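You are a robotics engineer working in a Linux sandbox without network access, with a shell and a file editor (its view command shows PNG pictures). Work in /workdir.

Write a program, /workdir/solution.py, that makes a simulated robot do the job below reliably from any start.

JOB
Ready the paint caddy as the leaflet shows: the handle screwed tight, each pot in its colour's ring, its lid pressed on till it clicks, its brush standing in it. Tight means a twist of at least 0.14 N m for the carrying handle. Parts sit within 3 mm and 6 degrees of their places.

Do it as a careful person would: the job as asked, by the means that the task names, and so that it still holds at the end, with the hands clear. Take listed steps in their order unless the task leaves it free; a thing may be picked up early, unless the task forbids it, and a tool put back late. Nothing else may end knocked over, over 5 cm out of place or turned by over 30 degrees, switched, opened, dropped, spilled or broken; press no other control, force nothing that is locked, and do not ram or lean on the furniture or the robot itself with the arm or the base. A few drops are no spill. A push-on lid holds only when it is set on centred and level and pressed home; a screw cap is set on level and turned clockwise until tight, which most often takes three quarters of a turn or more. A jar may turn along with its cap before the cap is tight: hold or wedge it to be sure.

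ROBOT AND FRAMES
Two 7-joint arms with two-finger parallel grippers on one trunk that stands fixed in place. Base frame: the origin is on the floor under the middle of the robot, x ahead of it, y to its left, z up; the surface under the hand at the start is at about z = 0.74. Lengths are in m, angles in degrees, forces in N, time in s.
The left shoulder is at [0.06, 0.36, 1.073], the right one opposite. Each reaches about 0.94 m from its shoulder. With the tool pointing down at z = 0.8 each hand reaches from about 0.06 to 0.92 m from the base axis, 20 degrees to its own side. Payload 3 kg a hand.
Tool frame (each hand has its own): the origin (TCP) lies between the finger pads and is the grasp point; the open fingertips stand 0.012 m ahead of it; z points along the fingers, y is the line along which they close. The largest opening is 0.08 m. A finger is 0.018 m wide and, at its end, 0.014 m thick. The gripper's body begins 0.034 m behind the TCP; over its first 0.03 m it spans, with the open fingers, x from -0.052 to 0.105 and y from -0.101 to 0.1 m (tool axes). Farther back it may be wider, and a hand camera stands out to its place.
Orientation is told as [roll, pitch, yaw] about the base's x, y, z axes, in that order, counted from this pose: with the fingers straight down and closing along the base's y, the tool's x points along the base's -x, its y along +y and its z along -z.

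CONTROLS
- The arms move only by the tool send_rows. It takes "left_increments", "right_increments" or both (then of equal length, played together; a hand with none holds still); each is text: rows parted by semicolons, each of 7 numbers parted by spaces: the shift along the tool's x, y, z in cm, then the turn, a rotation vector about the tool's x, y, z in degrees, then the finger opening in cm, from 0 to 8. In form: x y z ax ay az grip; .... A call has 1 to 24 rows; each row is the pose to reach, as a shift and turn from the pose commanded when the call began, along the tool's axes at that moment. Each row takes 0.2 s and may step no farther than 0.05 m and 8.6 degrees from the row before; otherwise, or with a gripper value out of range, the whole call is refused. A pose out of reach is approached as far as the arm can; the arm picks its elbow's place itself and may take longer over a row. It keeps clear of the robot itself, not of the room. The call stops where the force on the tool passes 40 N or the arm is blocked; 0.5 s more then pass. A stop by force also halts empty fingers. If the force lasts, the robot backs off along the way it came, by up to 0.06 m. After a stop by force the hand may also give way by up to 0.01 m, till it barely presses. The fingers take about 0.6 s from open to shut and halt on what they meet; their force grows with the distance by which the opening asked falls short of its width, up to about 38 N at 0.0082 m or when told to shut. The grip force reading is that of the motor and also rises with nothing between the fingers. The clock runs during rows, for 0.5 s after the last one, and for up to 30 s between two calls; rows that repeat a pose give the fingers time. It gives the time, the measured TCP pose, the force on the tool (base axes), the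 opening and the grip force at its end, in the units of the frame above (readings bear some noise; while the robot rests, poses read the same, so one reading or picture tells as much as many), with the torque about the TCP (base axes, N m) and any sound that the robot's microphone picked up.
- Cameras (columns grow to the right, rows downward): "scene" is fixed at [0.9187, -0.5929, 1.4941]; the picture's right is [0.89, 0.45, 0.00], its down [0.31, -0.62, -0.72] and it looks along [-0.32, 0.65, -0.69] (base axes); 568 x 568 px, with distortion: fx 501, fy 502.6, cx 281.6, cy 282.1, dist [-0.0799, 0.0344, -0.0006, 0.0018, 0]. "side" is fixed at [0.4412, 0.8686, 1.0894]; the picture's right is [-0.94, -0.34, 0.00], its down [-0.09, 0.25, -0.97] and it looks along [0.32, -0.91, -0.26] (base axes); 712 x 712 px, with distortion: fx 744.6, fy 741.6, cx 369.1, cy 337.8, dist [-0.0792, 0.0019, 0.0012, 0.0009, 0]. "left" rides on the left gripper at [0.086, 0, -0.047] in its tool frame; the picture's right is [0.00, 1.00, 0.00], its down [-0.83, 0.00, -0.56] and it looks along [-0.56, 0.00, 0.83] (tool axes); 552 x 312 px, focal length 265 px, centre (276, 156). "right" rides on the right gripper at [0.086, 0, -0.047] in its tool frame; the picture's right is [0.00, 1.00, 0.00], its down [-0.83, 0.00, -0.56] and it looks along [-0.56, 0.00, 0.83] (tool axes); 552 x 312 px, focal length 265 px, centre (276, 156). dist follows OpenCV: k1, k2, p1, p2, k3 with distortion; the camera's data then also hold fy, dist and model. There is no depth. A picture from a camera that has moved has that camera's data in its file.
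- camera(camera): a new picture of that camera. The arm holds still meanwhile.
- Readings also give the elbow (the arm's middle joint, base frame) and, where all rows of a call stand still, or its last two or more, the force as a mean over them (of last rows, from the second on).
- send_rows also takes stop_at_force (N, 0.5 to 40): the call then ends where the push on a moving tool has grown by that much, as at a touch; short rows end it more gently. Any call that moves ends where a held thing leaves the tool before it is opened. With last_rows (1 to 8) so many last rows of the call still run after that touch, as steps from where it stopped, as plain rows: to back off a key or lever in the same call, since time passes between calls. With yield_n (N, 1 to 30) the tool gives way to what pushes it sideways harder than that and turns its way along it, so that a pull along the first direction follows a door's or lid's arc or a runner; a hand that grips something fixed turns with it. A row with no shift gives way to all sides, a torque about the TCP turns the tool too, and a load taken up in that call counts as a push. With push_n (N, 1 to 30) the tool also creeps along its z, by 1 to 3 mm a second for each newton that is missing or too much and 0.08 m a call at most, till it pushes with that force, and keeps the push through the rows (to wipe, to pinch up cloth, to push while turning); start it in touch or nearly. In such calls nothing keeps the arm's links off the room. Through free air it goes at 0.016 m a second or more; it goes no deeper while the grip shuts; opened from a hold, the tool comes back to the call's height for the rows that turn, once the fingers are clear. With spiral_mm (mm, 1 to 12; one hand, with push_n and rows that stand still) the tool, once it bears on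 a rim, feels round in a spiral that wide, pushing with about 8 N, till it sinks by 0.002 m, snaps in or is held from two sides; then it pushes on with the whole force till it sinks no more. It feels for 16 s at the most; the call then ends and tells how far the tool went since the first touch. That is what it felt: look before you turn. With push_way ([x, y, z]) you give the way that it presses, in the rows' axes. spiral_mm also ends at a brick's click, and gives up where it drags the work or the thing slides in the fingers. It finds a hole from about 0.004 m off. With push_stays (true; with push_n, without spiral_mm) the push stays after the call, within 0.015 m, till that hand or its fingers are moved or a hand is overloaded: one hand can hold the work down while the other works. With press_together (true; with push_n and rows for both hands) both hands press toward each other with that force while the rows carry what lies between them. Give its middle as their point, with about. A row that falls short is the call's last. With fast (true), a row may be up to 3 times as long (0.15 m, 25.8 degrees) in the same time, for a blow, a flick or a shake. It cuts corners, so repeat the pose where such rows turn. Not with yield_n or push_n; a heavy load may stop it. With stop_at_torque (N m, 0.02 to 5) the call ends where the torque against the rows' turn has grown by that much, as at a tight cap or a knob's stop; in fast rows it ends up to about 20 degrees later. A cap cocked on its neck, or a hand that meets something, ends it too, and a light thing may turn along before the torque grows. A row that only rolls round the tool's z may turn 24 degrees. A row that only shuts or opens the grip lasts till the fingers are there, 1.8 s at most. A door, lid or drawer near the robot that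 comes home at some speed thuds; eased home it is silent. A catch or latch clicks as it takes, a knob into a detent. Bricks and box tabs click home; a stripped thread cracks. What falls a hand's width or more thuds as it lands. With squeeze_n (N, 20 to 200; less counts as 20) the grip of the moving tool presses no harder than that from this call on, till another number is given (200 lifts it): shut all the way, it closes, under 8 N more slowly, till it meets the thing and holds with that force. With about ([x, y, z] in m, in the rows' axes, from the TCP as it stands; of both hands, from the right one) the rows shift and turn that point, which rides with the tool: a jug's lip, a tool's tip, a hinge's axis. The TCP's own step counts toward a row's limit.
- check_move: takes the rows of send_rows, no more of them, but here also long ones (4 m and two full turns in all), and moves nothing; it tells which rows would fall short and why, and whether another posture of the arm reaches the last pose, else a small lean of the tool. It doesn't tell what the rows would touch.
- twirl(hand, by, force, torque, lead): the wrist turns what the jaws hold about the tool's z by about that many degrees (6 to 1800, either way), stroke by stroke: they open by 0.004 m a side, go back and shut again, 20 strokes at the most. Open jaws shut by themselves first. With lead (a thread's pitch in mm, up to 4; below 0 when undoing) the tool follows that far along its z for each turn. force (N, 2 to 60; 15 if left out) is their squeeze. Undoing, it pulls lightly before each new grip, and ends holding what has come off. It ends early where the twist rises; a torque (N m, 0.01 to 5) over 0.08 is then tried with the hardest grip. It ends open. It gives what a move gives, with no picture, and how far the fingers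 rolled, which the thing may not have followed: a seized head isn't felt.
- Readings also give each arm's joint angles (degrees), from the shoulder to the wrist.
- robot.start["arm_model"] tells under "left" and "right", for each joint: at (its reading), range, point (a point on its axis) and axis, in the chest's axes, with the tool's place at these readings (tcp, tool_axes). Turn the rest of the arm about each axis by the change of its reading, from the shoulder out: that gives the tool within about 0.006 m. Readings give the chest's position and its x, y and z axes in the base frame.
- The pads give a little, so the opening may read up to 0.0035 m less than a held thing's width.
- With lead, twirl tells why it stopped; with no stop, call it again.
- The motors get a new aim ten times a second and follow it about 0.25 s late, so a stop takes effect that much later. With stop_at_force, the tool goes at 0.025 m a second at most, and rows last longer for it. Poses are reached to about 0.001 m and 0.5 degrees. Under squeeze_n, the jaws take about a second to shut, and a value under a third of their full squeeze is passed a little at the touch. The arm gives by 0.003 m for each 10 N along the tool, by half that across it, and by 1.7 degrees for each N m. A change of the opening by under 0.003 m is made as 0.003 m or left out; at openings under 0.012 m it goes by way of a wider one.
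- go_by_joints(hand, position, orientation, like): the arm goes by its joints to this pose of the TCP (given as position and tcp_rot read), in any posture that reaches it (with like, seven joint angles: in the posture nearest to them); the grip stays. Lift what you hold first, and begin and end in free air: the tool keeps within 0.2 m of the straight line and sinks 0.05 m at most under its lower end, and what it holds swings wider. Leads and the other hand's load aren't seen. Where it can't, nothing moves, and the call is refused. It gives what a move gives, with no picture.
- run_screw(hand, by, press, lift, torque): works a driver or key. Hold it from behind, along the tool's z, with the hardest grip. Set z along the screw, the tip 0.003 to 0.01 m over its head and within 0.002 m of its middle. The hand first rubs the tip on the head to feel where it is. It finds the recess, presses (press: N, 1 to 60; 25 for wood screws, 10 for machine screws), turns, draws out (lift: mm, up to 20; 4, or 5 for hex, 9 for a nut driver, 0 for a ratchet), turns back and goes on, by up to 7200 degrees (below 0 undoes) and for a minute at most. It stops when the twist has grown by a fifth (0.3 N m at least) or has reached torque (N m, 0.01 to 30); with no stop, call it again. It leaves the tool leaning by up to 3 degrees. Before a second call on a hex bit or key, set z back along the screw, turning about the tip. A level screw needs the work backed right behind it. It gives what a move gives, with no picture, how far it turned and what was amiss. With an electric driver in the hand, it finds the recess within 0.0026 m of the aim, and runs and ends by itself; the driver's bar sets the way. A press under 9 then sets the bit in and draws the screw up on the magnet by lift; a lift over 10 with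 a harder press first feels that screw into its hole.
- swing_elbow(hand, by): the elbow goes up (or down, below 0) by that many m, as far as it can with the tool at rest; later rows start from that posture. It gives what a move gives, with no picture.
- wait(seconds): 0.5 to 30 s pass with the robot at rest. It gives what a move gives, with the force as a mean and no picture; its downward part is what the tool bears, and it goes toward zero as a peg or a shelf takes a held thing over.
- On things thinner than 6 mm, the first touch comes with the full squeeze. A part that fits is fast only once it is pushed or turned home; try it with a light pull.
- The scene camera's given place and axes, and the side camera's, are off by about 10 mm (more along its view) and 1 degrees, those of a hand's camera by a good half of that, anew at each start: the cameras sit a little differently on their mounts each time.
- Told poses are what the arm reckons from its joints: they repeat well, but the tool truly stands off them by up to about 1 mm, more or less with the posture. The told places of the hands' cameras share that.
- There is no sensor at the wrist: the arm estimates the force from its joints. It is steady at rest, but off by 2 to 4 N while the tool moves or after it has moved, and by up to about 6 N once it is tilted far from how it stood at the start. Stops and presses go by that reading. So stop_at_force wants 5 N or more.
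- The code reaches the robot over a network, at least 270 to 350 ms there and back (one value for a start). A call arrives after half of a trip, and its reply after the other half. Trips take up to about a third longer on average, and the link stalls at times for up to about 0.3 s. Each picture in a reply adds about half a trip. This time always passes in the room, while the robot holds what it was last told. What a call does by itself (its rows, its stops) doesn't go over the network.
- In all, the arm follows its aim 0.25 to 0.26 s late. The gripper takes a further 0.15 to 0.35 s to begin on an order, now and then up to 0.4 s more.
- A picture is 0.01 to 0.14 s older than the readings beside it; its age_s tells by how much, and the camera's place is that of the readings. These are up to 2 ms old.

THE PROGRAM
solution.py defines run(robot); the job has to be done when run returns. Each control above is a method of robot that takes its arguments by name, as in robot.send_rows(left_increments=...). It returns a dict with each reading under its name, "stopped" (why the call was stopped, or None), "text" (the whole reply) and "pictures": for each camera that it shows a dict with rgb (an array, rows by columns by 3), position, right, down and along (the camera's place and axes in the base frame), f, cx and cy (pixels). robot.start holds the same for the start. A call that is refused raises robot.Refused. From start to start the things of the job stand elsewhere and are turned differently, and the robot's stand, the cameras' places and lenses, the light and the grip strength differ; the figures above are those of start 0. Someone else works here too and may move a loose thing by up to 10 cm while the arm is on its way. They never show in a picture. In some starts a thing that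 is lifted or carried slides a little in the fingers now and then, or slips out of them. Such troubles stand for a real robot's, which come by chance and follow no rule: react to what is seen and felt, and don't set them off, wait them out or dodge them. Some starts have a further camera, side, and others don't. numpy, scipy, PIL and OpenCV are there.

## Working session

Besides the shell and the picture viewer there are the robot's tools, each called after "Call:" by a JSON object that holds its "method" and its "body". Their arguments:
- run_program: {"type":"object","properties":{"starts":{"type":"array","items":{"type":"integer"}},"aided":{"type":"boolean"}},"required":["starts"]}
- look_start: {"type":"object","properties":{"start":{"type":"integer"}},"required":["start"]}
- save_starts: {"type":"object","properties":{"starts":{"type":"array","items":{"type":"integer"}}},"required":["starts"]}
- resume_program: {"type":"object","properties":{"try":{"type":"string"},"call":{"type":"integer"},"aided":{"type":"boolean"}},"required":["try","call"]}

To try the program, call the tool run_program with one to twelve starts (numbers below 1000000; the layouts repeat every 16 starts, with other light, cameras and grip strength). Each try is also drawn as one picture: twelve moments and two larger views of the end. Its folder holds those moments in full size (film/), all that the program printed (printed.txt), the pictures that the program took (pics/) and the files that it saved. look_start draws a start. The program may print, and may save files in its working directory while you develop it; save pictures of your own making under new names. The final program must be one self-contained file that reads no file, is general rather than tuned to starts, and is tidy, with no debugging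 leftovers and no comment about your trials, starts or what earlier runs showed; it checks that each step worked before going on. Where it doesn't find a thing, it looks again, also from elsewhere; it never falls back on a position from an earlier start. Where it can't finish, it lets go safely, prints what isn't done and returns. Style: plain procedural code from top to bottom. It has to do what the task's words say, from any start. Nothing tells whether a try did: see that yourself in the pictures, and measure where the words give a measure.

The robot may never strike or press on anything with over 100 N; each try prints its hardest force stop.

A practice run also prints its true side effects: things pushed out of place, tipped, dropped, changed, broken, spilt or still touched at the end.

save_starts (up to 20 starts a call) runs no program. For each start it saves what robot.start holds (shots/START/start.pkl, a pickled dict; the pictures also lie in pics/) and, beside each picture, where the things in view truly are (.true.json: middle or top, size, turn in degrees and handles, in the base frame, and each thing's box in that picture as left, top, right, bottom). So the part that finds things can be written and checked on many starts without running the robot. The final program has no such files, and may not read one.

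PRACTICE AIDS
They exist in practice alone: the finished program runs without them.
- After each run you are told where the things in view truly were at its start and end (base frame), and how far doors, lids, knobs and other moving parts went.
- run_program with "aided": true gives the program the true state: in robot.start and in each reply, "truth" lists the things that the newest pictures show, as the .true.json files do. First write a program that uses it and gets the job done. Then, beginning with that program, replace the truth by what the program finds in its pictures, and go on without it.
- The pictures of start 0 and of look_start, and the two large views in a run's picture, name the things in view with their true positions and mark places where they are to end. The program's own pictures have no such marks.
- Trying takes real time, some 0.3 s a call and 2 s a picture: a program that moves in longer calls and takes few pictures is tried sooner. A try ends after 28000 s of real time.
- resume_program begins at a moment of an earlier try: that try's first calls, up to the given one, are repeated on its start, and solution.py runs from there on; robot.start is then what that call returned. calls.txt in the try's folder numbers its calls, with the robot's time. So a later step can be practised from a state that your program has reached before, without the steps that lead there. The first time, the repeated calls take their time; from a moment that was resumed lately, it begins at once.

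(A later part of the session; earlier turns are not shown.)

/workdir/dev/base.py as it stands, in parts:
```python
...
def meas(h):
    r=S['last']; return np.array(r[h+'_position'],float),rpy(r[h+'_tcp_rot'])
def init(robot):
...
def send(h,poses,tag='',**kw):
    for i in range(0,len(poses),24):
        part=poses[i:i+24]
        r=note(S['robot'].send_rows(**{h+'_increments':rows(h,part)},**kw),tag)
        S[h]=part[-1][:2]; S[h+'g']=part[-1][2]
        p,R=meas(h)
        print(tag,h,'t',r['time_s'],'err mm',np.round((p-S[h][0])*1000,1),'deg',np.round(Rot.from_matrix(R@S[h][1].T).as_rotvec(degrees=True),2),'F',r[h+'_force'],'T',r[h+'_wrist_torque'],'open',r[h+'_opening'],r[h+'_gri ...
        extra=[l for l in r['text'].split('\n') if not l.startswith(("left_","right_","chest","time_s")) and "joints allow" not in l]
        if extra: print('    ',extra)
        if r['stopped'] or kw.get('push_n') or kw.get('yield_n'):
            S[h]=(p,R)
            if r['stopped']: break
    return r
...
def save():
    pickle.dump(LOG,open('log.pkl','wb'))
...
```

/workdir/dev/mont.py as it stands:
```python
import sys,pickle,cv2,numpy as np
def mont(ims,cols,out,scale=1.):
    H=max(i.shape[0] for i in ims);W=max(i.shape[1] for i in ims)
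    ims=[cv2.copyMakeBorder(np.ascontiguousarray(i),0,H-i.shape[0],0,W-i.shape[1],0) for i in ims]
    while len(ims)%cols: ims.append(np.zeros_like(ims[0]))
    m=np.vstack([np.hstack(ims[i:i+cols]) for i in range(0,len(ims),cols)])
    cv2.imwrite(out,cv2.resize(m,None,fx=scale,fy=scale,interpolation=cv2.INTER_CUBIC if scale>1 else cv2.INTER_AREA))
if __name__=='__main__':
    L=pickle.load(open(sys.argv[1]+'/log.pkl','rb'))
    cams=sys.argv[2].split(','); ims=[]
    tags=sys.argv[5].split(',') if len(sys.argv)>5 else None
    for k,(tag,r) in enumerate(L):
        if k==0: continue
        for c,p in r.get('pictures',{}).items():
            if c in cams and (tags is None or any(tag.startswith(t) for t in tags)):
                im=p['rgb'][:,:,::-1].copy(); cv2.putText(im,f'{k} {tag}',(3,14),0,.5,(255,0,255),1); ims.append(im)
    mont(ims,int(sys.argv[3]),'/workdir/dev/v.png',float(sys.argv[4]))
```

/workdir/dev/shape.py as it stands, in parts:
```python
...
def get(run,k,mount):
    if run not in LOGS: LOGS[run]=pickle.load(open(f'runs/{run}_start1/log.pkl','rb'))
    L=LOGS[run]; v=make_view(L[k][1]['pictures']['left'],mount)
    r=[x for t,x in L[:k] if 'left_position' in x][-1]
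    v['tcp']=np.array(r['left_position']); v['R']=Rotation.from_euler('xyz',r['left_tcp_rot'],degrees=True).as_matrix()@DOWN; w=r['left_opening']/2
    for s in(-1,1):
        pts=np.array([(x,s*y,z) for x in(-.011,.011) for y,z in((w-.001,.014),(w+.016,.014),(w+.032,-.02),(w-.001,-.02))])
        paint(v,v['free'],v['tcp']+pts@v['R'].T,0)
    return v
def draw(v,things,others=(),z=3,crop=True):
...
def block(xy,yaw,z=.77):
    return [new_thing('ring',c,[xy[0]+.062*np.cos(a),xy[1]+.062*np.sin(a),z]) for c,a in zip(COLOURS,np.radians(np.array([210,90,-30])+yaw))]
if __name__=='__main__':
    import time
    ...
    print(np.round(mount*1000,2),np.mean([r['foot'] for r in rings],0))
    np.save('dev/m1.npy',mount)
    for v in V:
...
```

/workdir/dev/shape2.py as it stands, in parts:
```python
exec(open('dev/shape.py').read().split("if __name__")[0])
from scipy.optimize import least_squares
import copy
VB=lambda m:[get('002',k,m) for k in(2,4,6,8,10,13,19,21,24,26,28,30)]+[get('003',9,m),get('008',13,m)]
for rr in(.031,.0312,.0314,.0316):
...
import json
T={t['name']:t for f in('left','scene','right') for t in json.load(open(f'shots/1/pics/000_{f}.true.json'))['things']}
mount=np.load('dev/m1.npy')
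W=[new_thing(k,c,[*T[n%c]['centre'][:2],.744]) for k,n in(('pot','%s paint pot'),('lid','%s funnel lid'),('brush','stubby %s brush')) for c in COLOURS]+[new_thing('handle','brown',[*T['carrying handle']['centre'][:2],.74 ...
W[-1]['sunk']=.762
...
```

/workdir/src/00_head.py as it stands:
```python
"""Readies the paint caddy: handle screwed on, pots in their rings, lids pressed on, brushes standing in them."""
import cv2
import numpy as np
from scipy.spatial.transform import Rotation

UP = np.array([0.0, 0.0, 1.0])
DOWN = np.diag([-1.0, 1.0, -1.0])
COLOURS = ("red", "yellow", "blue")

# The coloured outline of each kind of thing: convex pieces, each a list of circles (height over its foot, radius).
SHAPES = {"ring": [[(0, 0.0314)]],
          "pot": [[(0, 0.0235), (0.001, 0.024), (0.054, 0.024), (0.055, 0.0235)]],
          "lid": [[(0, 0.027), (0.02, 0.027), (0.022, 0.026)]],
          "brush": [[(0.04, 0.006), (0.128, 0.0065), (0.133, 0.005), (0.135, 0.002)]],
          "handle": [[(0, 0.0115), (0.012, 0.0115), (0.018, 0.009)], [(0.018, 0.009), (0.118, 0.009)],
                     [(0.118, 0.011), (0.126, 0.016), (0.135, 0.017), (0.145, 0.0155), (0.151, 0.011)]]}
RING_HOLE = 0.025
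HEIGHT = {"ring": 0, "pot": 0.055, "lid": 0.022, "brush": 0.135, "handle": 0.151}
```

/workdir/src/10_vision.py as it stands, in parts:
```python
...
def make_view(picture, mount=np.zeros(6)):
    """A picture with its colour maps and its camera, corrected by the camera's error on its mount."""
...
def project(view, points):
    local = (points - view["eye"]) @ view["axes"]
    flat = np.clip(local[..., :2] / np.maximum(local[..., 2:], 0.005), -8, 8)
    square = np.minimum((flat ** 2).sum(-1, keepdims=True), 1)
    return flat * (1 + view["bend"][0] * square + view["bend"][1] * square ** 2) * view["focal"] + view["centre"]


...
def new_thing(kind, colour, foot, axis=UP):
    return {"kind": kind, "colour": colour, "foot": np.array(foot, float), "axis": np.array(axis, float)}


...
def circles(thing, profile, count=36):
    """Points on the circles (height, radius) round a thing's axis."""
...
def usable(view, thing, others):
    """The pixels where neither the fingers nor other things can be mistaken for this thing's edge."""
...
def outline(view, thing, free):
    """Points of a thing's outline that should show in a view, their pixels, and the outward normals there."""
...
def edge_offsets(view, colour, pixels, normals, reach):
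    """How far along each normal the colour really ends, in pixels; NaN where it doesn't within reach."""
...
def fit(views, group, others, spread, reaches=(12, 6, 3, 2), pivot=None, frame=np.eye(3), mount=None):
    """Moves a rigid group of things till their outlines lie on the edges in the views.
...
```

View /workdir/dev/v.png

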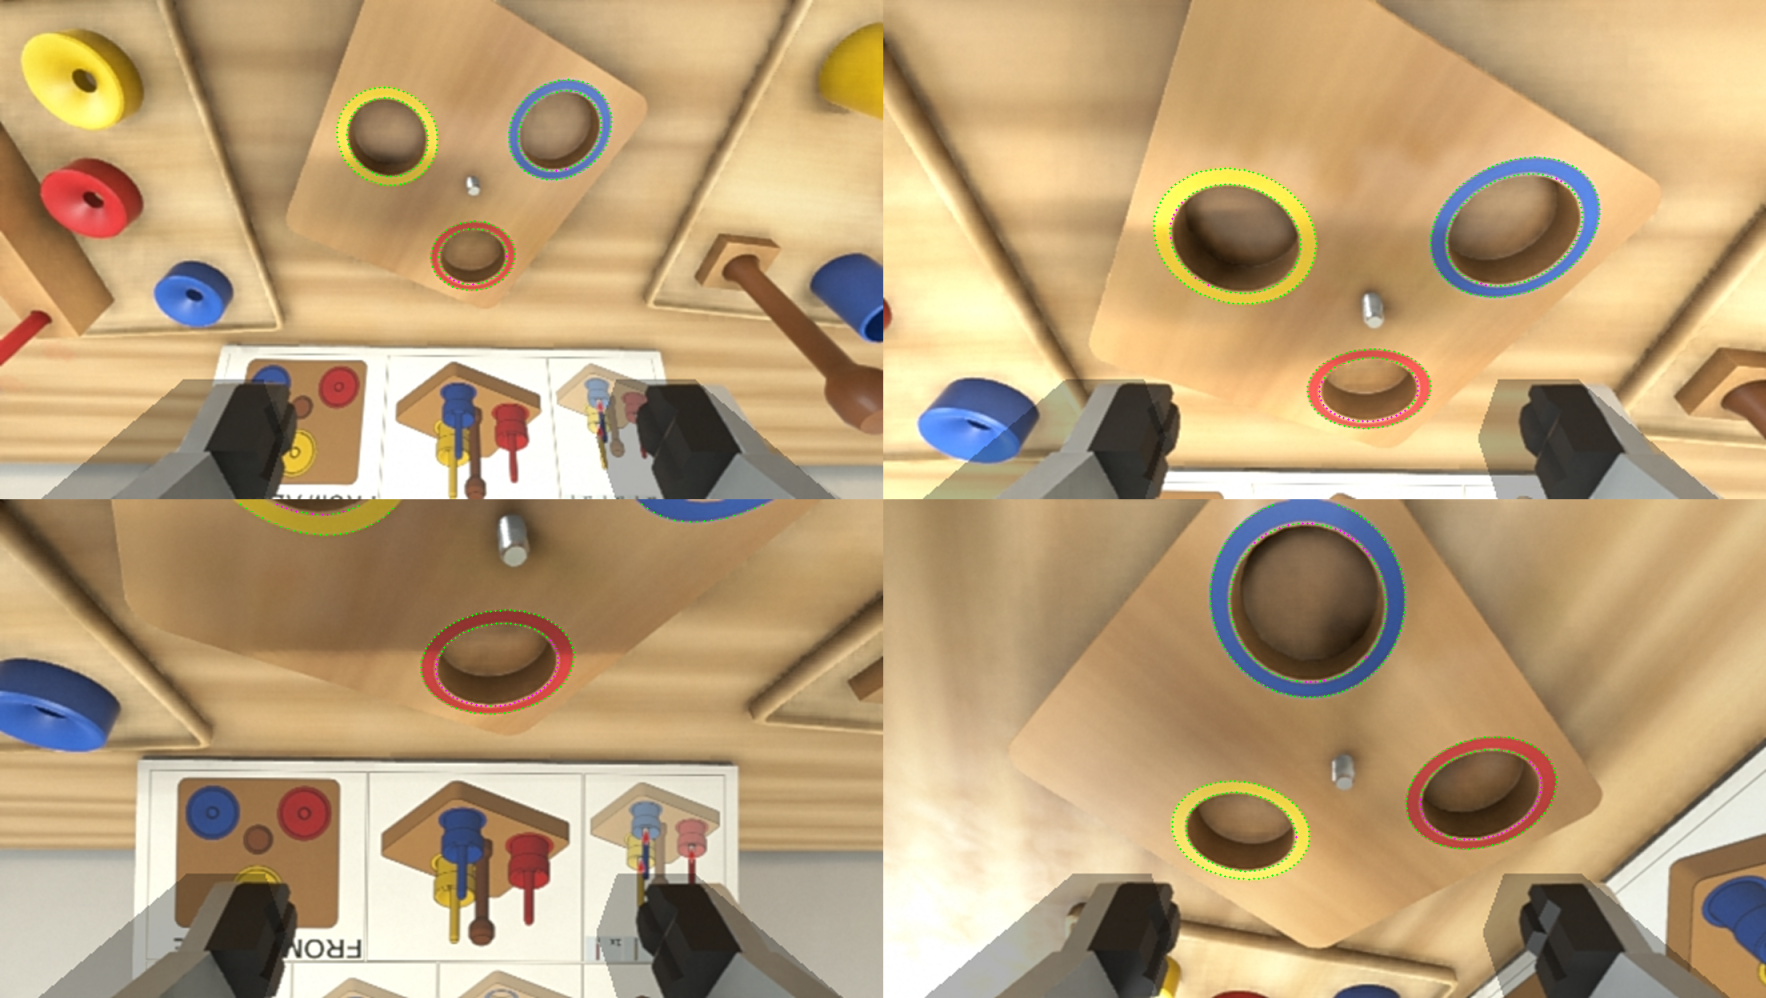

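```bash
cd /workdir && python3 - <<'E'
s=open('dev/shape.py').read()
s=s.replace("v=make_view(L[k][1]['pictures']['left'],mount)","h=[c for c in L[k][1]['pictures']][0]; v=make_view(L[k][1]['pictures'][h],mount if h=='left' else MR)").replace("r['left_position']","r[h+'_position']").replace("r['left_tcp_rot']","r[h+'_tcp_rot']").replace("r['left_opening']","r[h+'_opening']").replace("LOGS={}","LOGS={};MR=np.zeros(6)")
open('dev/shape.py','w').write(s)
s=open('dev/shape2.py').read()
s=s.replace("for k in(2,4,6,8,10,13,19,21,24,26,28,30)]","for k in(2,4,6,8,10,13,19,21)]").replace("[:12]","[:8]")
s=s.replace("ims=[]\n","ims=[]\nV=[get('002',k,mount) for k in(24,26,28,30)]\nprint(fit(V,W[3:9]+rings,W+rings,np.array([.001,.001,.001,.1,.1,.1]),(20,12,6,3,2),mount=MR),MR*1000); np.save('dev/m1r.npy',MR)\n")
open('dev/shape2.py','w').write(s)
E
python3 dev/shape2.py
```

```text
0.031 (np.float64(0.9979050279329609), 1432) [-5.11  4.66 -1.32  2.47 -7.06  0.48] [0.681  0.1534 0.7728] 0.23867106437683105 0.26146602630615234
0.0312 (np.float64(1.0), 1438) [-5.23  3.72 -0.68  1.59 -6.32  0.51] [0.681  0.1534 0.7716] 0.10061681270599365 0.15510344505310059
0.0314 (np.float64(1.0), 1447) [-5.44  3.32 -0.52  1.61 -5.21  0.41] [0.681  0.1534 0.771 ] -0.08596420288085938 0.14374756813049316
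0.0316 (np.float64(1.0), 1452) [-5.69  2.71 -0.18  1.38 -4.01  0.32] [0.681  0.1534 0.7701] -0.2333822250366211 0.2463315725326538
(np.float64(0.9420505200594353), 1346) [  1.25494126  -1.72237118   9.28772952   6.46759704  -9.9268108
 -23.43787581]
pot red (np.float64(0.8231441048034934), 458) [-0.6  1.6 -1.2] [-0.02  -0.031  0.999]
pot yellow (np.float64(0.8798185941043084), 441) [-1.   0.  -0.5] [-0.01  -0.002  1.   ]
pot blue (np.float64(0.8548895899053628), 317) [ 1.2  1.4 -1.5] [-0.062 -0.015  0.998]
lid red (np.float64(0.9700598802395209), 334) [-0.7 -0.2  0.8] [-0.003  0.012  1.   ]
lid yellow (np.float64(0.9359267734553776), 437) [0.1 0.2 0.3] [-0.009  0.021  1.   ]
lid blue (np.float64(0.9644268774703557), 253) [-1.1  0.5  0.8] [-0.002  0.001  1.   ]
brush red (np.float64(1.0), 148) [ 0.   0.3 -0.8] [ 0.002 -0.003  1.   ]
brush yellow (np.float64(0.5818181818181818), 275) [1.7 2.  3.2] [-0.029  0.006  1.   ]
brush blue (np.float64(0.8899521531100478), 209) [ 0.8 -0.1  0.1] [-0.011  0.004  1.   ]
handle brown (np.float64(0.7218543046357616), 453) [5.4 0.1 1.1] [-0.042  0.006  0.999]
```

View /workdir/dev/v.png

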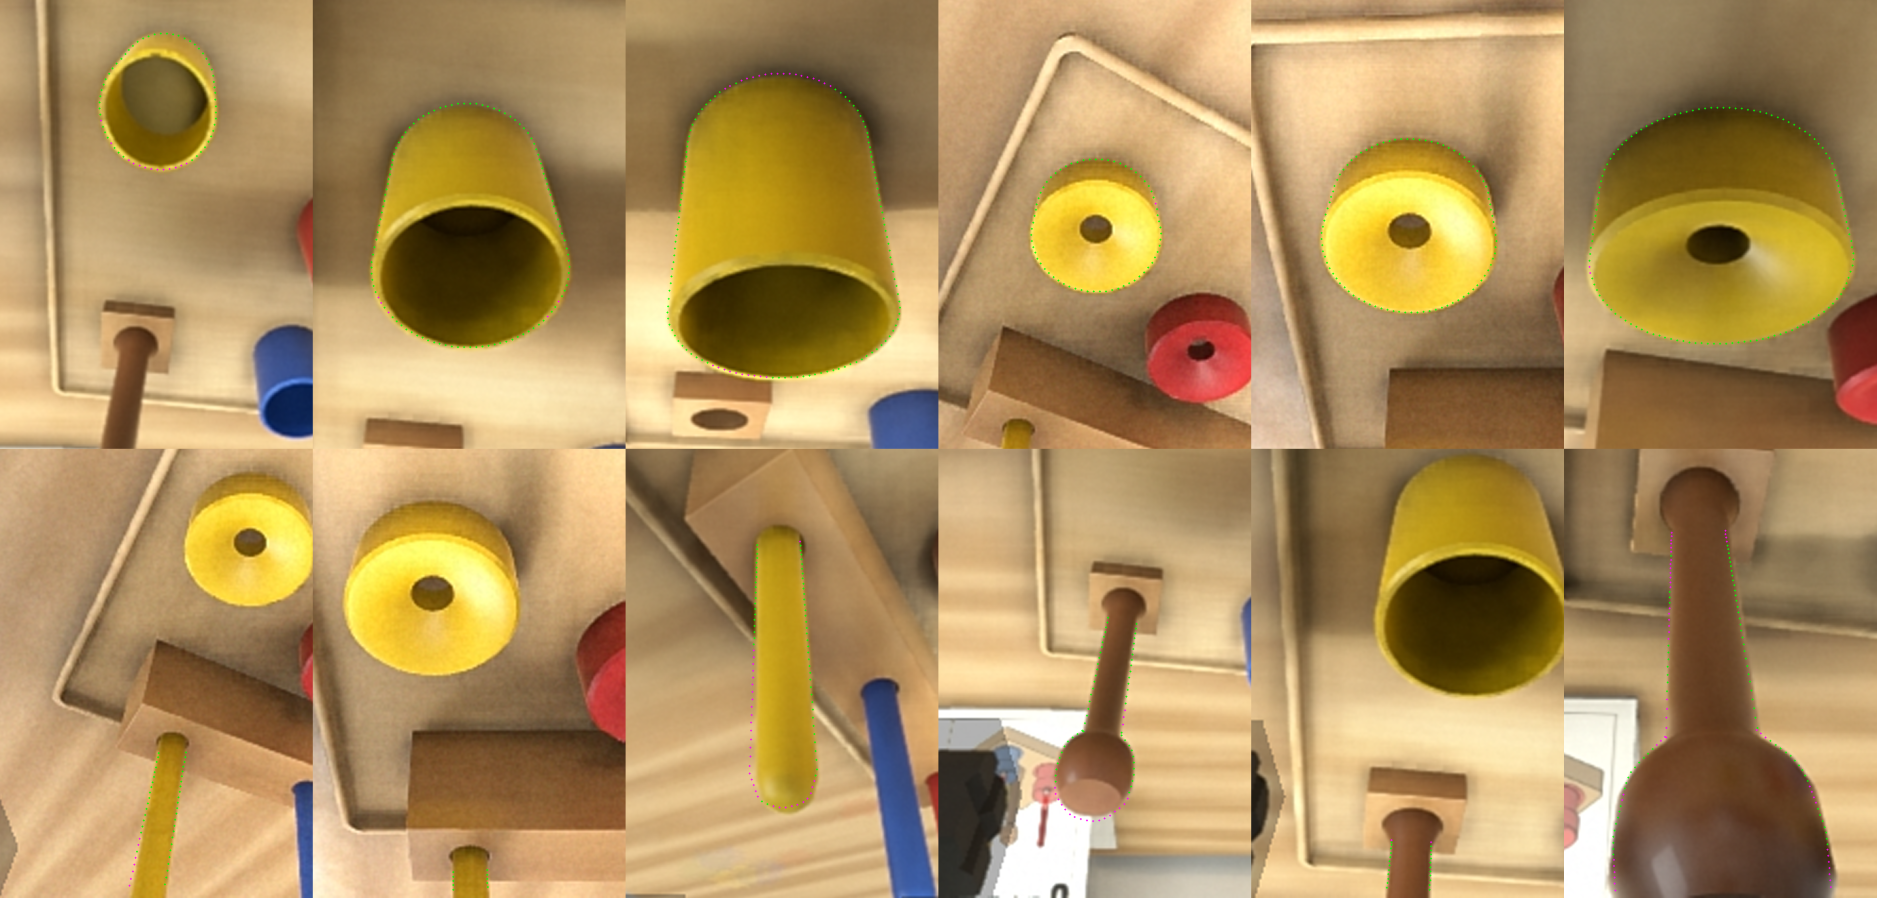

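```bash
cd /workdir && sed -i 's/\[\[(0, 0.0314)\]\]/[[(0, 0.0313)]]/' src/00_head.py && cat > dev/shape3.py <<'E'
exec(open('dev/shape.py').read().split("if __name__")[0])
from scipy.optimize import least_squares
import json
T={t['name']:t for f in('left','scene','right') for t in json.load(open(f'shots/1/pics/000_{f}.true.json'))['things']}
mount=np.load('dev/m1.npy'); MR[:]=np.load('dev/m1r.npy')
W={(k,c):new_thing(k,c,[*T[n%c]['centre'][:2],.7447]) for k,n in(('pot','%s paint pot'),('lid','%s funnel lid'),('brush','stubby %s brush')) for c in COLOURS}
W['handle','brown']=new_thing('handle','brown',[*T['carrying handle']['centre'][:2],.7447]); W['handle','brown']['sunk']=.765
for c in COLOURS: W['brush',c]['sunk']=.797
def held(kind,c,run,ks,h,lean):
    V=[get(run,k,mount) for k in ks]; out=[]
    for v in V:
        ax=v['R']@[np.sin(np.radians(lean)),0,-np.cos(np.radians(lean))]
        out.append((new_thing(kind,c,v['tcp']-h*ax,ax),[v],np.array([.003,.003,.003,2,2,2])))
    return out
G=lambda l:[get(*a,mount) for a in l]
ST=np.array([.005,.005,.001,.1,.1,1])
def sdf(v,t,E):
    d=np.full(len(E),-1e9)
    for pr in SHAPES[t['kind']]:
        px=project(v,circles(t,pr,120)); h=px[cv2.convexHull(np.float32(px),returnPoints=False)[:,0]]
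        e=np.roll(h,-1,0)-h; ok=np.linalg.norm(e,axis=1)>1e-3; n=e[ok][:,::-1]*[1,-1]; n/=np.linalg.norm(n,axis=1)[:,None]
        d=np.maximum(d,-((E[:,None]-h[ok])*n).sum(2).max(1))
    return d
def solve(kind,make,x0,sig,inst):
    x=np.array(x0,float); O=list(W.values())
    for it in range(4):
        SHAPES[kind]=make(x/1000); obs=[]
        for t,V,sp in inst:
            oth=O if any(t is o for o in O) else []
            s=fit(V,[t],oth,sp,(10,5,3))
            for v in V:
                P,px,n=outline(v,t,usable(v,t,oth))
                if len(P)<5: continue
                e=edge_offsets(v,t['colour'],px,n,4 if it<2 else 2); ok=np.isfinite(e); obs.append((t,v,(px+n*e[:,None])[ok]))
        idx={id(t):i for i,(t,V,sp) in enumerate(inst)}; n=len(x)
        def moved(t,d): return dict(t,foot=t['foot']+d[:3]/1000,axis=Rotation.from_rotvec([*np.radians(d[3:5]),0]).apply(t['axis']))
        def res(y):
            SHAPES[kind]=make(y[:n]/1000); D=y[n:].reshape(-1,5)
            return np.concatenate([sdf(v,moved(t,D[idx[id(t)]]),E) for t,v,E in obs]+[(y[:n]-x0)/sig]+[d/np.r_[sp[:3]*1000,sp[3:5]] for d,(t,V,sp) in zip(D,inst)])
        r=least_squares(res,np.r_[x,np.zeros(5*len(inst))],loss='cauchy',f_scale=.4,max_nfev=12,diff_step=None)
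        x=r.x[:n]
        for (t,V,sp),d in zip(inst,r.x[n:].reshape(-1,5)): t.update(moved(t,d))
    SHAPES[kind]=make(x/1000)
    print(kind,x.round(2),'mad',np.median(abs(r.fun)).round(3))
    for t,V,sp in inst: print('   ',t['colour'],t['foot'].round(4),t['axis'].round(3),'in tool',(V[0]['R'].T@(t['foot']-V[0]['tcp'])*1000).round(1) if len(V)==1 else '',fit(V,[dict(t)],[],sp*.01,(2,)))
    return [draw(V[-1],[t],[]) for t,V,sp in inst[-3:]]
ims=[]
VP=G([('002',k) for k in(13,15,17,19,21)]+[('008',4),('008',6)])
ims+=solve('pot',lambda x:[[(0,x[0]),(x[1],x[2]),(x[3]-.001,x[4]),(x[3],x[5])]],[22,2,23.5,55,23.7,23],2,[(W['pot',c],VP,ST) for c in('red','blue','yellow')]+held('pot','yellow','008',[8,13],.046,-20))
VL=G([('002',k) for k in(24,26,28,30)]+[('008',23)])
ims+=solve('lid',lambda x:[[(0,x[0]),(x[1],x[2]),(x[3],x[4])]],[27,20,27,22,26],2,[(W['lid',c],VL,ST) for c in('red','blue','yellow')]+held('lid','yellow','008',[27,32],.022,-20))
VB=G([('002',k) for k in(24,26,28,30)]); ST2=np.array([.005,.005,.001,1,1,1])
b2=dict(W['brush','yellow']); b2['foot']=b2['foot']+[.004,-.003,0]
ims+=solve('brush',lambda x:[[(x[0],x[1]),(x[2],x[3]),(x[4]-.003,x[5]),(x[4]-.001,x[6]),(x[4],.002)]],[40,6.2,127,6.5,135,5.5,3.6],2,[(W['brush',c],VB,ST2) for c in COLOURS]+[(b2,G([('009',5),('009',7)]),ST2)]+held('brush','yellow','009',[11,13],.122,-20))
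VH=G([('002',k) for k in(13,15,17,19,21)]+[('003',3)])
ims+=solve('handle',lambda x:[[(0,x[0]),(.002,x[1]),(x[2],x[1]),(x[3],x[4])],[(x[3],x[4]),(x[5],x[6])],[(x[5],x[6]),(.121,x[7]),(.128,x[8]),(.135,x[9]),(.143,x[10]),(x[11],x[12])]],[10,11.5,14,20,8.5,115,8.5,14,16.5,17,15.5,151,11],3,[(W['handle','brown'],VH,ST2)]+held('handle','brown','003',[7,9],.134,0))
mont(ims,6,'dev/v.png',.68)
E
time python3 dev/shape3.py
```

```text
pot [22.12  1.04 23.7  54.02 23.84 23.07] mad 0.323
    red [0.6879 0.4894 0.7443] [-0.007  0.001  1.   ] in tool  (np.float64(0.969939879759519), 499)
    blue [0.78   0.4683 0.7444] [-0.002  0.001  1.   ] in tool  (np.float64(0.9237536656891495), 341)
    yellow [0.6135 0.3939 0.7448] [0.001 0.001 1.   ] in tool  (np.float64(0.9162112932604736), 549)
    yellow [0.6128 0.3946 0.7449] [ 0.029 -0.002  1.   ] in tool [16.5  0.5 42.5] (np.float64(1.0), 72)
    yellow [0.6513 0.1001 0.7826] [-0.006  0.002  1.   ] in tool [14.4  1.2 43.1] (np.float64(0.9154929577464789), 71)
lid [27.28 20.62 27.17 22.09 25.95] mad 0.209
    red [ 0.7014 -0.119   0.7447] [0.    0.001 1.   ] in tool  (np.float64(0.9761194029850746), 335)
    blue [ 0.7912 -0.0752  0.7444] [ 0.001 -0.     1.   ] in tool  (np.float64(0.96875), 256)
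    yellow [ 0.62   -0.0865  0.7447] [-0.01   0.013  1.   ] in tool  (np.float64(0.9501133786848073), 441)
    yellow [ 0.6202 -0.0873  0.7452] [0.002 0.005 1.   ] in tool [10.  -0.9 19.9] (np.float64(0.941747572815534), 103)
    yellow [0.6513 0.0976 0.8177] [0.001 0.    1.   ] in tool [ 8.8  1.1 20.3] (np.float64(0.6538461538461539), 104)
brush [ 39.99   6.25 127.89   6.33 134.84   5.38   3.45] mad 0.136
    red [ 0.7863 -0.1757  0.7434] [-0.004  0.     1.   ] in tool  (np.float64(1.0), 108)
    yellow [ 0.6362 -0.1836  0.7447] [ 0.002 -0.     1.   ] in tool  (np.float64(0.9767441860465116), 172)
    blue [ 0.7113 -0.18    0.7438] [0.    0.002 1.   ] in tool  (np.float64(1.0), 138)
    yellow [ 0.6337 -0.1802  0.7447] [ 0.058 -0.025  0.998] in tool  (np.float64(0.9948186528497409), 193)
    yellow [ 0.6425 -0.1841  0.8461] [-0.018  0.009  1.   ] in tool [ 41.9   0.  112.6] (np.float64(0.989010989010989), 91)
    yellow [0.6524 0.0994 0.841 ] [-0.035 -0.069  0.997] in tool [ 38.7   1.7 112.5] (np.float64(0.989010989010989), 91)
handle [ 10.    12.16  14.03  19.03   8.4  115.     8.13  15.21  16.77  16.81
  13.34 144.12  12.7 ] mad 0.227
    brown [0.7622 0.3697 0.7497] [-0.003  0.001  1.   ] in tool  (np.float64(0.8901345291479821), 446)
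    brown [0.7582 0.3697 0.8115] [0.021 0.001 1.   ] in tool [  5.    0.8 128. ] (np.float64(0.9130434782608695), 115)
    brown [0.6769 0.1495 0.8152] [0.006 0.002 1.   ] in tool [  6.2   1.7 124.6] (np.float64(0.9380530973451328), 113)
real	0m38.085s
user	0m51.328s
sys	0m0.236s
```

View /workdir/dev/v.png

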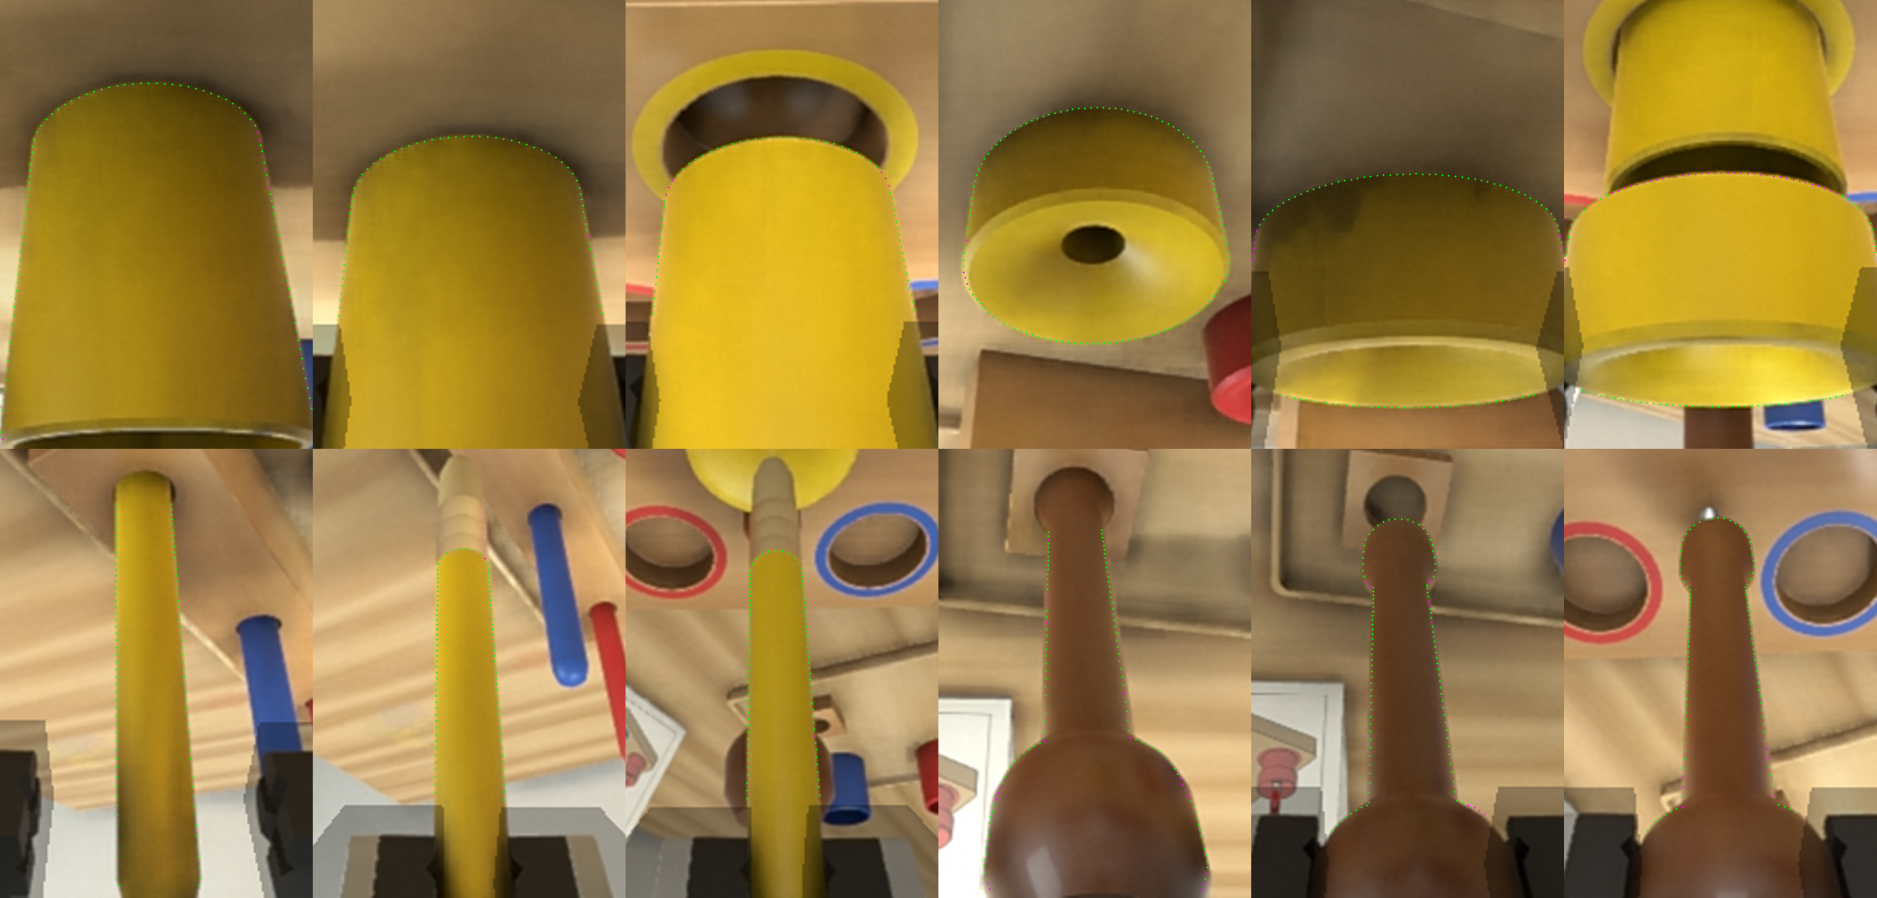

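```bash
cd /workdir && cat > dev/settle.py <<'E'
exec(open('dev/shape.py').read().split("if __name__")[0])
for run in('002','008','009'):
    L=pickle.load(open(f'runs/{run}_start1/log.pkl','rb'))
    for k,(t,x) in enumerate(L):
        if not x.get('pictures'): continue
        h=list(x['pictures'])[0]
        if h not in('left','right') or t=='x': continue
        r=[y for _,y in L[:k+1] if 'left_position' in y][-1]; p=x['pictures'][h]
        R=Rotation.from_euler('xyz',r[h+'_tcp_rot'],degrees=True).as_matrix()@DOWN
        A=R.T@np.array([p['right'],p['down'],p['along']]).T
        print(run,k,t,h,(R.T@(p['position']-r[h+'_position'])*1000).round(1),Rotation.from_matrix(A@np.array([[0,1,0],[-.829,0,-.559],[-.559,0,.829]])).as_rotvec(degrees=True).round(2),p['age_s'],round(x['time_s']-r['time_s'],2) if 'time_s' in x else list(x))
E
python3 dev/settle.py; grep -v "^ *truth" runs/008_start1/printed.txt | cut -c1-130 | head -24
```

```text
002 2 b0 left [ 87.    0.5 -47.1] [ 0.1  -0.12 -0.02] 0.025 ['stopped', 'text', 'taken', 'truth', 'pictures']
002 4 b1 left [ 86.8   0.7 -47.1] [ 0.   -0.1  -0.04] 0.033 ['stopped', 'text', 'taken', 'truth', 'pictures']
002 6 b2 left [ 86.6   0.1 -47.9] [ 0.03 -0.12 -0.  ] 0.033 ['stopped', 'text', 'taken', 'truth', 'pictures']
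002 8 b3 left [ 86.4  -0.8 -47.8] [ 0.04 -0.18 -0.16] 0.03 ['stopped', 'text', 'taken', 'truth', 'pictures']
002 10 b4 left [ 85.7   1.4 -47.7] [-0.14 -0.14  0.16] 0.041 ['stopped', 'text', 'taken', 'truth', 'pictures']
002 13 h0 left [ 86.8   0.5 -47.7] [ 0.01 -0.14 -0.05] 0.019 ['stopped', 'text', 'taken', 'truth', 'pictures']
002 15 h1 left [ 86.8   0.3 -47.7] [ 0.02 -0.16 -0.06] 0.03 ['stopped', 'text', 'taken', 'truth', 'pictures']
002 17 h2 left [ 86.9   0.5 -46.9] [ 0.01 -0.26  0.03] 0.029 ['stopped', 'text', 'taken', 'truth', 'pictures']
002 19 p0 left [ 86.8   0.5 -48.3] [ 0.   -0.16 -0.02] 0.044 ['stopped', 'text', 'taken', 'truth', 'pictures']
002 21 p1 left [ 86.7   0.3 -47.9] [-0.01 -0.08 -0.04] 0.04 ['stopped', 'text', 'taken', 'truth', 'pictures']
002 24 l0 right [ 86.5   1.  -47.7] [-0.21 -0.21 -0.1 ] 0.045 ['stopped', 'text', 'taken', 'truth', 'pictures']
002 26 l1 right [ 86.7   1.1 -47.2] [ 0.08 -0.12 -0.02] 0.02 ['stopped', 'text', 'taken', 'truth', 'pictures']
002 28 l2 right [ 86.8  -0.3 -47.3] [ 0.07 -0.18 -0.22] 0.046 ['stopped', 'text', 'taken', 'truth', 'pictures']
002 30 l3 right [ 86.   -1.  -47.3] [ 0.09 -0.17  0.03] 0.035 ['stopped', 'text', 'taken', 'truth', 'pictures']
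008 0 start left [ 86.5  -0.7 -47.5] [ 0.11 -0.24 -0.03] 0.046 0.0
008 4 pot pre left [ 87.1   1.  -47.7] [-0.06 -0.11 -0.02] 0.029 ['stopped', 'text', 'taken', 'truth', 'pictures']
008 6 pot at left [ 87.1   0.6 -47.9] [ 0.06 -0.13 -0.02] 0.028 ['stopped', 'text', 'taken', 'truth', 'pictures']
008 8 pot gripped left [ 86.7   0.5 -47.9] [-0.02 -0.12 -0.06] 0.025 ['stopped', 'text', 'taken', 'truth', 'pictures']
008 13 pot over left [ 85.8   1.5 -47.5] [-0.14 -0.2   0.03] 0.027 ['stopped', 'text', 'taken', 'truth', 'pictures']
008 15 pot down left [ 85.8   1.  -47.5] [-0.08 -0.19  0.04] 0.017 ['stopped', 'text', 'taken', 'truth', 'pictures']
008 17 pot free left [ 85.7   1.1 -47.4] [-0.09 -0.22  0.03] 0.026 ['stopped', 'text', 'taken', 'truth', 'pictures']
008 19 pot after left [ 85.9   0.9 -47.6] [-0.08 -0.11  0.05] 0.033 ['stopped', 'text', 'taken', 'truth', 'pictures']
008 23 lid pre left [ 86.8  -0.8 -47.5] [ 0.04 -0.21 -0.08] 0.035 ['stopped', 'text', 'taken', 'truth', 'pictures']
008 25 lid at left [ 86.2  -0.6 -47.7] [ 0.05 -0.18 -0.  ] 0.03 ['stopped', 'text', 'taken', 'truth', 'pictures']
008 27 lid gripped left [ 86.6  -0.6 -47.9] [ 0.06 -0.18 -0.05] 0.046 ['stopped', 'text', 'taken', 'truth', 'pictures']
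008 32 lid over left [ 85.4   1.1 -47.3] [-0.16 -0.29 -0.02] 0.029 ['stopped', 'text', 'taken', 'truth', 'pictures']
008 34 lid down left [ 85.7   0.6 -47.7] [-0.1  -0.2   0.01] 0.032 ['stopped', 'text', 'taken', 'truth', 'pictures']
008 42 press3 left [ 85.6   1.1 -47.7] [-0.04 -0.17  0.03] 0.035 ['stopped', 'text', 'taken', 'truth', 'pictures']
008 50 press7 left [ 85.8   1.1 -47.5] [-0.16 -0.1  -0.01] 0.045 ['stopped', 'text', 'taken', 'truth', 'pictures']
008 53 lid free left [ 85.8   1.1 -47.5] [-0.1  -0.11  0.05] 0.017 ['stopped', 'text', 'taken', 'truth', 'pictures']
008 55 lid after left [ 85.4   1.1 -47.3] [-0.1  -0.13  0.06] 0.039 ['stopped', 'text', 'taken', 'truth', 'pictures']
009 0 start left [ 85.7   1.1 -47.3] [-0.11 -0.22  0.05] 0.042 0.0
009 5 br pre left [ 86.7  -0.  -47.9] [ 0.07 -0.09 -0.04] 0.042 ['stopped', 'text', 'taken', 'truth', 'pictures']
009 7 br at left [ 86.8  -0.2 -47.9] [ 0.07 -0.11 -0.04] 0.037 ['stopped', 'text', 'taken', 'truth', 'pictures']
009 9 br gripped left [ 86.6  -0.3 -47.9] [ 0.07 -0.11 -0.04] 0.045 ['stopped', 'text', 'taken', 'truth', 'pictures']
009 11 br lifted left [ 86.8  -0.1 -47.8] [ 0.02 -0.11 -0.05] 0.029 ['stopped', 'text', 'taken', 'truth', 'pictures']
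009 13 br over left [ 85.8   1.  -47.3] [-0.18 -0.17  0.07] 0.025 ['stopped', 'text', 'taken', 'truth', 'pictures']
009 16 br down left [ 85.7   1.2 -47.5] [-0.14 -0.12  0.03] 0.016 ['stopped', 'text', 'taken', 'truth', 'pictures']
009 19 br after left [ 85.4   0.7 -47.7] [-0.05 -0.14 -0.01] 0.034 ['stopped', 'text', 'taken', 'truth', 'pictures']
009 21 top left [ 86.6   0.1 -48. ] [-0.04 -0.09 -0.27] 0.016 ['stopped', 'text', 'taken', 'truth', 'pictures']
 left t 267.1 err mm [-0.5 -0.2 -0.6] deg [-0.1   0.17  0.1 ] F [0.2, 0.7, -1.9] T [-0.31, -0.15, 0.03] open 0.08 0.0 stop None J 
 left t 269.6 err mm [-0.6 -0.3  0.5] deg [ 0.   0.1 -0.1] F [1.1, -0.8, -2.5] T [0.06, -0.05, 0.26] open 0.0699 0.2 stop None J [
 left t 271.2 err mm [-0.6 -0.8  0.4] deg [ 0.09  0.2  -0.27] F [0.1, 1.4, -1.3] T [-0.21, 0.05, 0.03] open 0.0699 0.1 stop None J
 left t 273.3 err mm [-0.7 -0.4  0.4] deg [ 0.19  0.2  -0.23] F [-0.2, 1.4, -1.1] T [-0.1, 0.03, 0.17] open 0.0699 0.0 stop None J
grip left t 275.8 err mm [-1.   0.1  0.4] deg [0.09 0.2  0.13] F [-0.1, 1.4, -1.4] T [-0.07, -0.09, 0.15] open 0.0471 27.8 stop No
 left t 277.8 err mm [-1.   0.1 -0.8] deg [0.09 0.3  0.23] F [0.0, -1.3, -1.3] T [0.02, -0.02, 0.07] open 0.0471 28.8 stop None J 
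 left t 279.6 err mm [0.  0.4 0.1] deg [ 0.16  0.09 -0.03] F [0.9, 1.3, -2.9] T [-0.31, 0.2, 0.1] open 0.0467 27.8 stop None J [45
 left t 282.1 err mm [-0.5  0.   1. ] deg [ 0.02  0.43 -0.16] F [0.7, 0.6, -3.4] T [-0.26, -0.06, 0.13] open 0.0467 26.9 stop None
 left t 283.6 err mm [-0.1 -0.1 -0. ] deg [-0.08  0.26 -0.03] F [0.3, -0.1, -1.3] T [-0.21, 0.1, 0.02] open 0.0467 27.5 stop None 
down left t 287.7 err mm [-0.7 -0.2 17.6] deg [-0.08  0.26 -0.03] F [0.9, 0.4, -0.6] T [-0.27, 0.13, 0.07] open 0.0467 27.1 stop s
     ["stopped in row 13 (left hand): the force on the tool changed by as much as was asked; the commanded pose now lies on the ro
 left t 290.6 err mm [ 0.1 -0.1 -1.2] deg [-0.08  0.26 -0.03] F [0.7, 0.7, -1.2] T [-0.14, 0.09, 0.11] open 0.0697 0.0 stop None J
 left t 292.4 err mm [-0.3 -0.2 -1.6] deg [ 0.01  0.21 -0.03] F [1.1, 0.7, -4.1] T [-0.2, -0.02, -0.02] open 0.0697 0.1 stop None 
 left t 294.8 err mm [ 0.1 -0.8 -1.1] deg [-0.02 -0.09  0.07] F [0.1, 1.1, -2.9] T [-0.24, 0.07, 0.18] open 0.0697 0.0 stop None J
 left t 299.4 err mm [-0.8 -0.6 -1. ] deg [-0.06 -0.12 -0.07] F [1.0, 1.1, -1.9] T [-0.28, -0.16, 0.0] open 0.0697 0.1 stop None J
 left t 300.9 err mm [-0.1 -0.9 -1.5] deg [0.06 0.12 0.07] F [1.8, 0.9, -0.9] T [-0.14, 0.06, 0.0] open 0.0697 0.0 stop None J [17
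 left t 304.5 err mm [-0.5 -0.1  5.2] deg [0.03 0.21 0.13] F [1.0, 0.5, -0.1] T [-0.15, 0.03, -0.06] open 0.0697 0.1 stop stopped 
     ["stopped in row 3 (left hand): the force on the tool changed by as much as was asked; the commanded pose now lies on the row
grip left t 306.9 err mm [ 0.9 -1.3  5.3] deg [-0.41 -0.05 -0.03] F [-0.9, -0.8, 8.6] T [-0.2, 0.13, 0.25] open 0.0526 28.2 stop N
 left t 309.3 err mm [-0.4  0.2 -1.1] deg [-0.06 -0.12  0.03] F [1.2, 2.3, -2.3] T [-0.32, 0.05, -0.02] open 0.0526 28.2 stop None
 left t 313.6 err mm [-0.6 -0.3 -0.3] deg [ 0.22 -0.02 -0.27] F [0.1, 0.3, -2.7] T [-0.3, 0.07, 0.03] open 0.0526 28.3 stop None J
 left t 315.1 err mm [-0.4 -0.1  0.2] deg [-0.02 -0.43 -0.44] F [0.8, 1.1, -2.5] T [-0.24, -0.16, 0.17] open 0.0526 28.0 stop None
 left t 316.5 err mm [ 0.8 -0.3 -0.1] deg [-0.06 -0.29 -0.4 ] F [0.2, 0.0, -1.4] T [-0.22, 0.07, 0.27] open 0.0526 28.0 stop None 
down left t 319.7 err mm [ 0.4  0.2 23.9] deg [ 0.08 -0.26 -0.37] F [0.7, 0.4, -0.8] T [0.02, 0.03, 0.07] open 0.0526 27.8 stop st
```

```bash
cd /workdir && cat > dev/settle2.py <<'E'
exec(open('dev/shape.py').read().split("if __name__")[0])
A0=np.array([[0,1,0],[-.829,0,-.559],[-.559,0,.829]]).T
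for mode in(0,1):
    mount=np.zeros(6); V=[get('002',k,mount) for k in(2,4,6,8,10,13,19)]
    if mode:
        for v in V: v['eye']=v['tcp']+v['R']@[.0865,0,-.0475]; v['axes']=v['R']@Rotation.from_matrix(A0).as_matrix()
    rings=block([.682,.153],152)
    s=fit(V,rings,[],np.array([.02,.02,.01,.1,.1,20]),(16,8,4,2,2),mount=mount)
    m=np.mean([r['foot'] for r in rings],0); print(s,np.round(mount*1000,2),m.round(4))
    for v in V:
        R=[dict(r) for r in rings]; fit([v],R,[],np.array([.005,.005,.005,.1,.1,2]),(4,2)); print('   ',((np.mean([r['foot'] for r in R],0)-m)*1000).round(2))
E
python3 dev/settle2.py
```

```text
(np.float64(1.0), 1368) [-5.28  3.47 -0.59  1.42 -6.    0.28] [0.681  0.1534 0.7713]
    [ 0.06 -0.11 -0.11]
    [ 0.13  0.12 -0.12]
    [ 0.25 -0.04 -0.33]
    [-0.04  0.04  0.09]
    [-0.05 -0.11  0.15]
    [ 0.07 -0.24 -0.3 ]
    [-0.   -0.08 -0.21]
(np.float64(1.0), 1368) [-5.01  4.5   0.17  1.04 -6.18 -2.82] [0.6823 0.1531 0.7711]
    [0.06 0.16 0.2 ]
    [ 0.2  -0.1   0.21]
    [ 0.23  0.14 -0.28]
    [-0.25 -0.13 -0.37]
    [-0.29  0.01 -0.22]
    [ 0.12 -0.47 -0.05]
    [ 0.15 -0.25 -0.7 ]
```

```bash
cd /workdir && cat > dev/settle3.py <<'E'
exec(open('dev/shape.py').read().split("if __name__")[0])
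for h in('left','right'):
  X=[]
  for i in range(56):
    r=pickle.load(open(f'shots/{i}/start.pkl','rb')); p=r['pictures'][h]
    R=Rotation.from_euler('xyz',r[h+'_tcp_rot'],degrees=True).as_matrix()@DOWN
    A=R.T@np.array([p['right'],p['down'],p['along']]).T
    X.append([*(R.T@(p['position']-r[h+'_position'])*1000),*Rotation.from_matrix(A@np.array([[0,1,0],[-.829,0,-.559],[-.559,0,.829]])).as_rotvec(degrees=True),p['f'],*r[h+'_tcp_rot'],*r['chest position']])
  X=np.array(X); print(h,X.mean(0).round(3),X.std(0).round(3),X[:4].round(2),sep='\n')
Y=[];Z=[]
for run in('002','003','008','009'):
    L=pickle.load(open(f'runs/{run}_start1/log.pkl','rb'))
    for k,(t,x) in enumerate(L):
        if 'left' not in x.get('pictures',{}): continue
        r=[y for _,y in L[:k+1] if 'left_position' in y][-1]; p=x['pictures']['left']
        R=Rotation.from_euler('xyz',r['left_tcp_rot'],degrees=True).as_matrix()@DOWN
        Y.append(np.c_[R,np.eye(3)]); Z.append(p['position']-r['left_position'])
x=np.linalg.lstsq(np.vstack(Y),np.concatenate(Z),rcond=None)[0]; print(x*1000,np.std(np.vstack(Y)@x-np.concatenate(Z))*1000)
E
python3 dev/settle3.py
```

```text
left
[ 8.5740e+01 -8.0000e-02 -4.7515e+01 -9.0000e-03 -2.2300e-01  5.0000e-03
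  2.6490e+02  9.0000e-03  7.0000e-03  3.2000e-02 -0.0000e+00 -0.0000e+00
  1.0730e+00]
[0.837 0.695 0.701 0.056 0.064 0.079 0.    0.034 0.049 0.06  0.    0.
 0.   ]
[[ 8.650e+01  4.000e-01 -4.760e+01  1.200e-01 -1.200e-01 -4.000e-02
   2.649e+02  0.000e+00  0.000e+00  0.000e+00  0.000e+00  0.000e+00
   1.070e+00]
 [ 8.650e+01  5.000e-01 -4.750e+01 -1.000e-02 -1.000e-01 -2.000e-02
   2.649e+02  0.000e+00  0.000e+00  0.000e+00 -0.000e+00 -0.000e+00
   1.070e+00]
 [ 8.510e+01  1.200e+00 -4.770e+01 -7.000e-02 -1.700e-01  1.200e-01
   2.649e+02  0.000e+00  0.000e+00  0.000e+00  0.000e+00  0.000e+00
   1.070e+00]
 [ 8.612e+01 -7.000e-01 -4.785e+01  2.000e-02 -1.700e-01  5.000e-02
   2.649e+02  0.000e+00 -1.000e-01  0.000e+00  0.000e+00 -0.000e+00
   1.070e+00]]
right
[ 8.5855e+01 -7.9000e-02 -4.7466e+01 -1.1000e-02 -2.3300e-01 -4.0000e-03
  2.6490e+02 -4.0000e-03  1.1000e-02  4.5000e-02 -0.0000e+00 -0.0000e+00
  1.0730e+00]
[0.708 0.643 0.167 0.048 0.058 0.076 0.    0.033 0.049 0.068 0.    0.
 0.   ]
[[ 8.620e+01  5.000e-01 -4.760e+01  5.000e-02 -1.900e-01 -2.000e-02
   2.649e+02  0.000e+00  0.000e+00  0.000e+00  0.000e+00  0.000e+00
   1.070e+00]
 [ 8.630e+01  7.000e-01 -4.730e+01  1.000e-02 -1.200e-01 -2.000e-02
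   2.649e+02  0.000e+00  0.000e+00  0.000e+00 -0.000e+00 -0.000e+00
   1.070e+00]
 [ 8.462e+01  4.000e-01 -4.765e+01 -6.000e-02 -1.700e-01  1.100e-01
   2.649e+02  0.000e+00 -1.000e-01  0.000e+00  0.000e+00  0.000e+00
   1.070e+00]
 [ 8.670e+01 -5.000e-01 -4.760e+01  3.000e-02 -2.300e-01  5.000e-02
   2.649e+02  0.000e+00  0.000e+00  0.000e+00  0.000e+00 -0.000e+00
   1.070e+00]]
[ 8.58421181e+01  5.89307604e-02 -4.70112450e+01 -9.75002819e-01
  4.41012412e-01  5.21183706e-01] 0.2366399819536278
```

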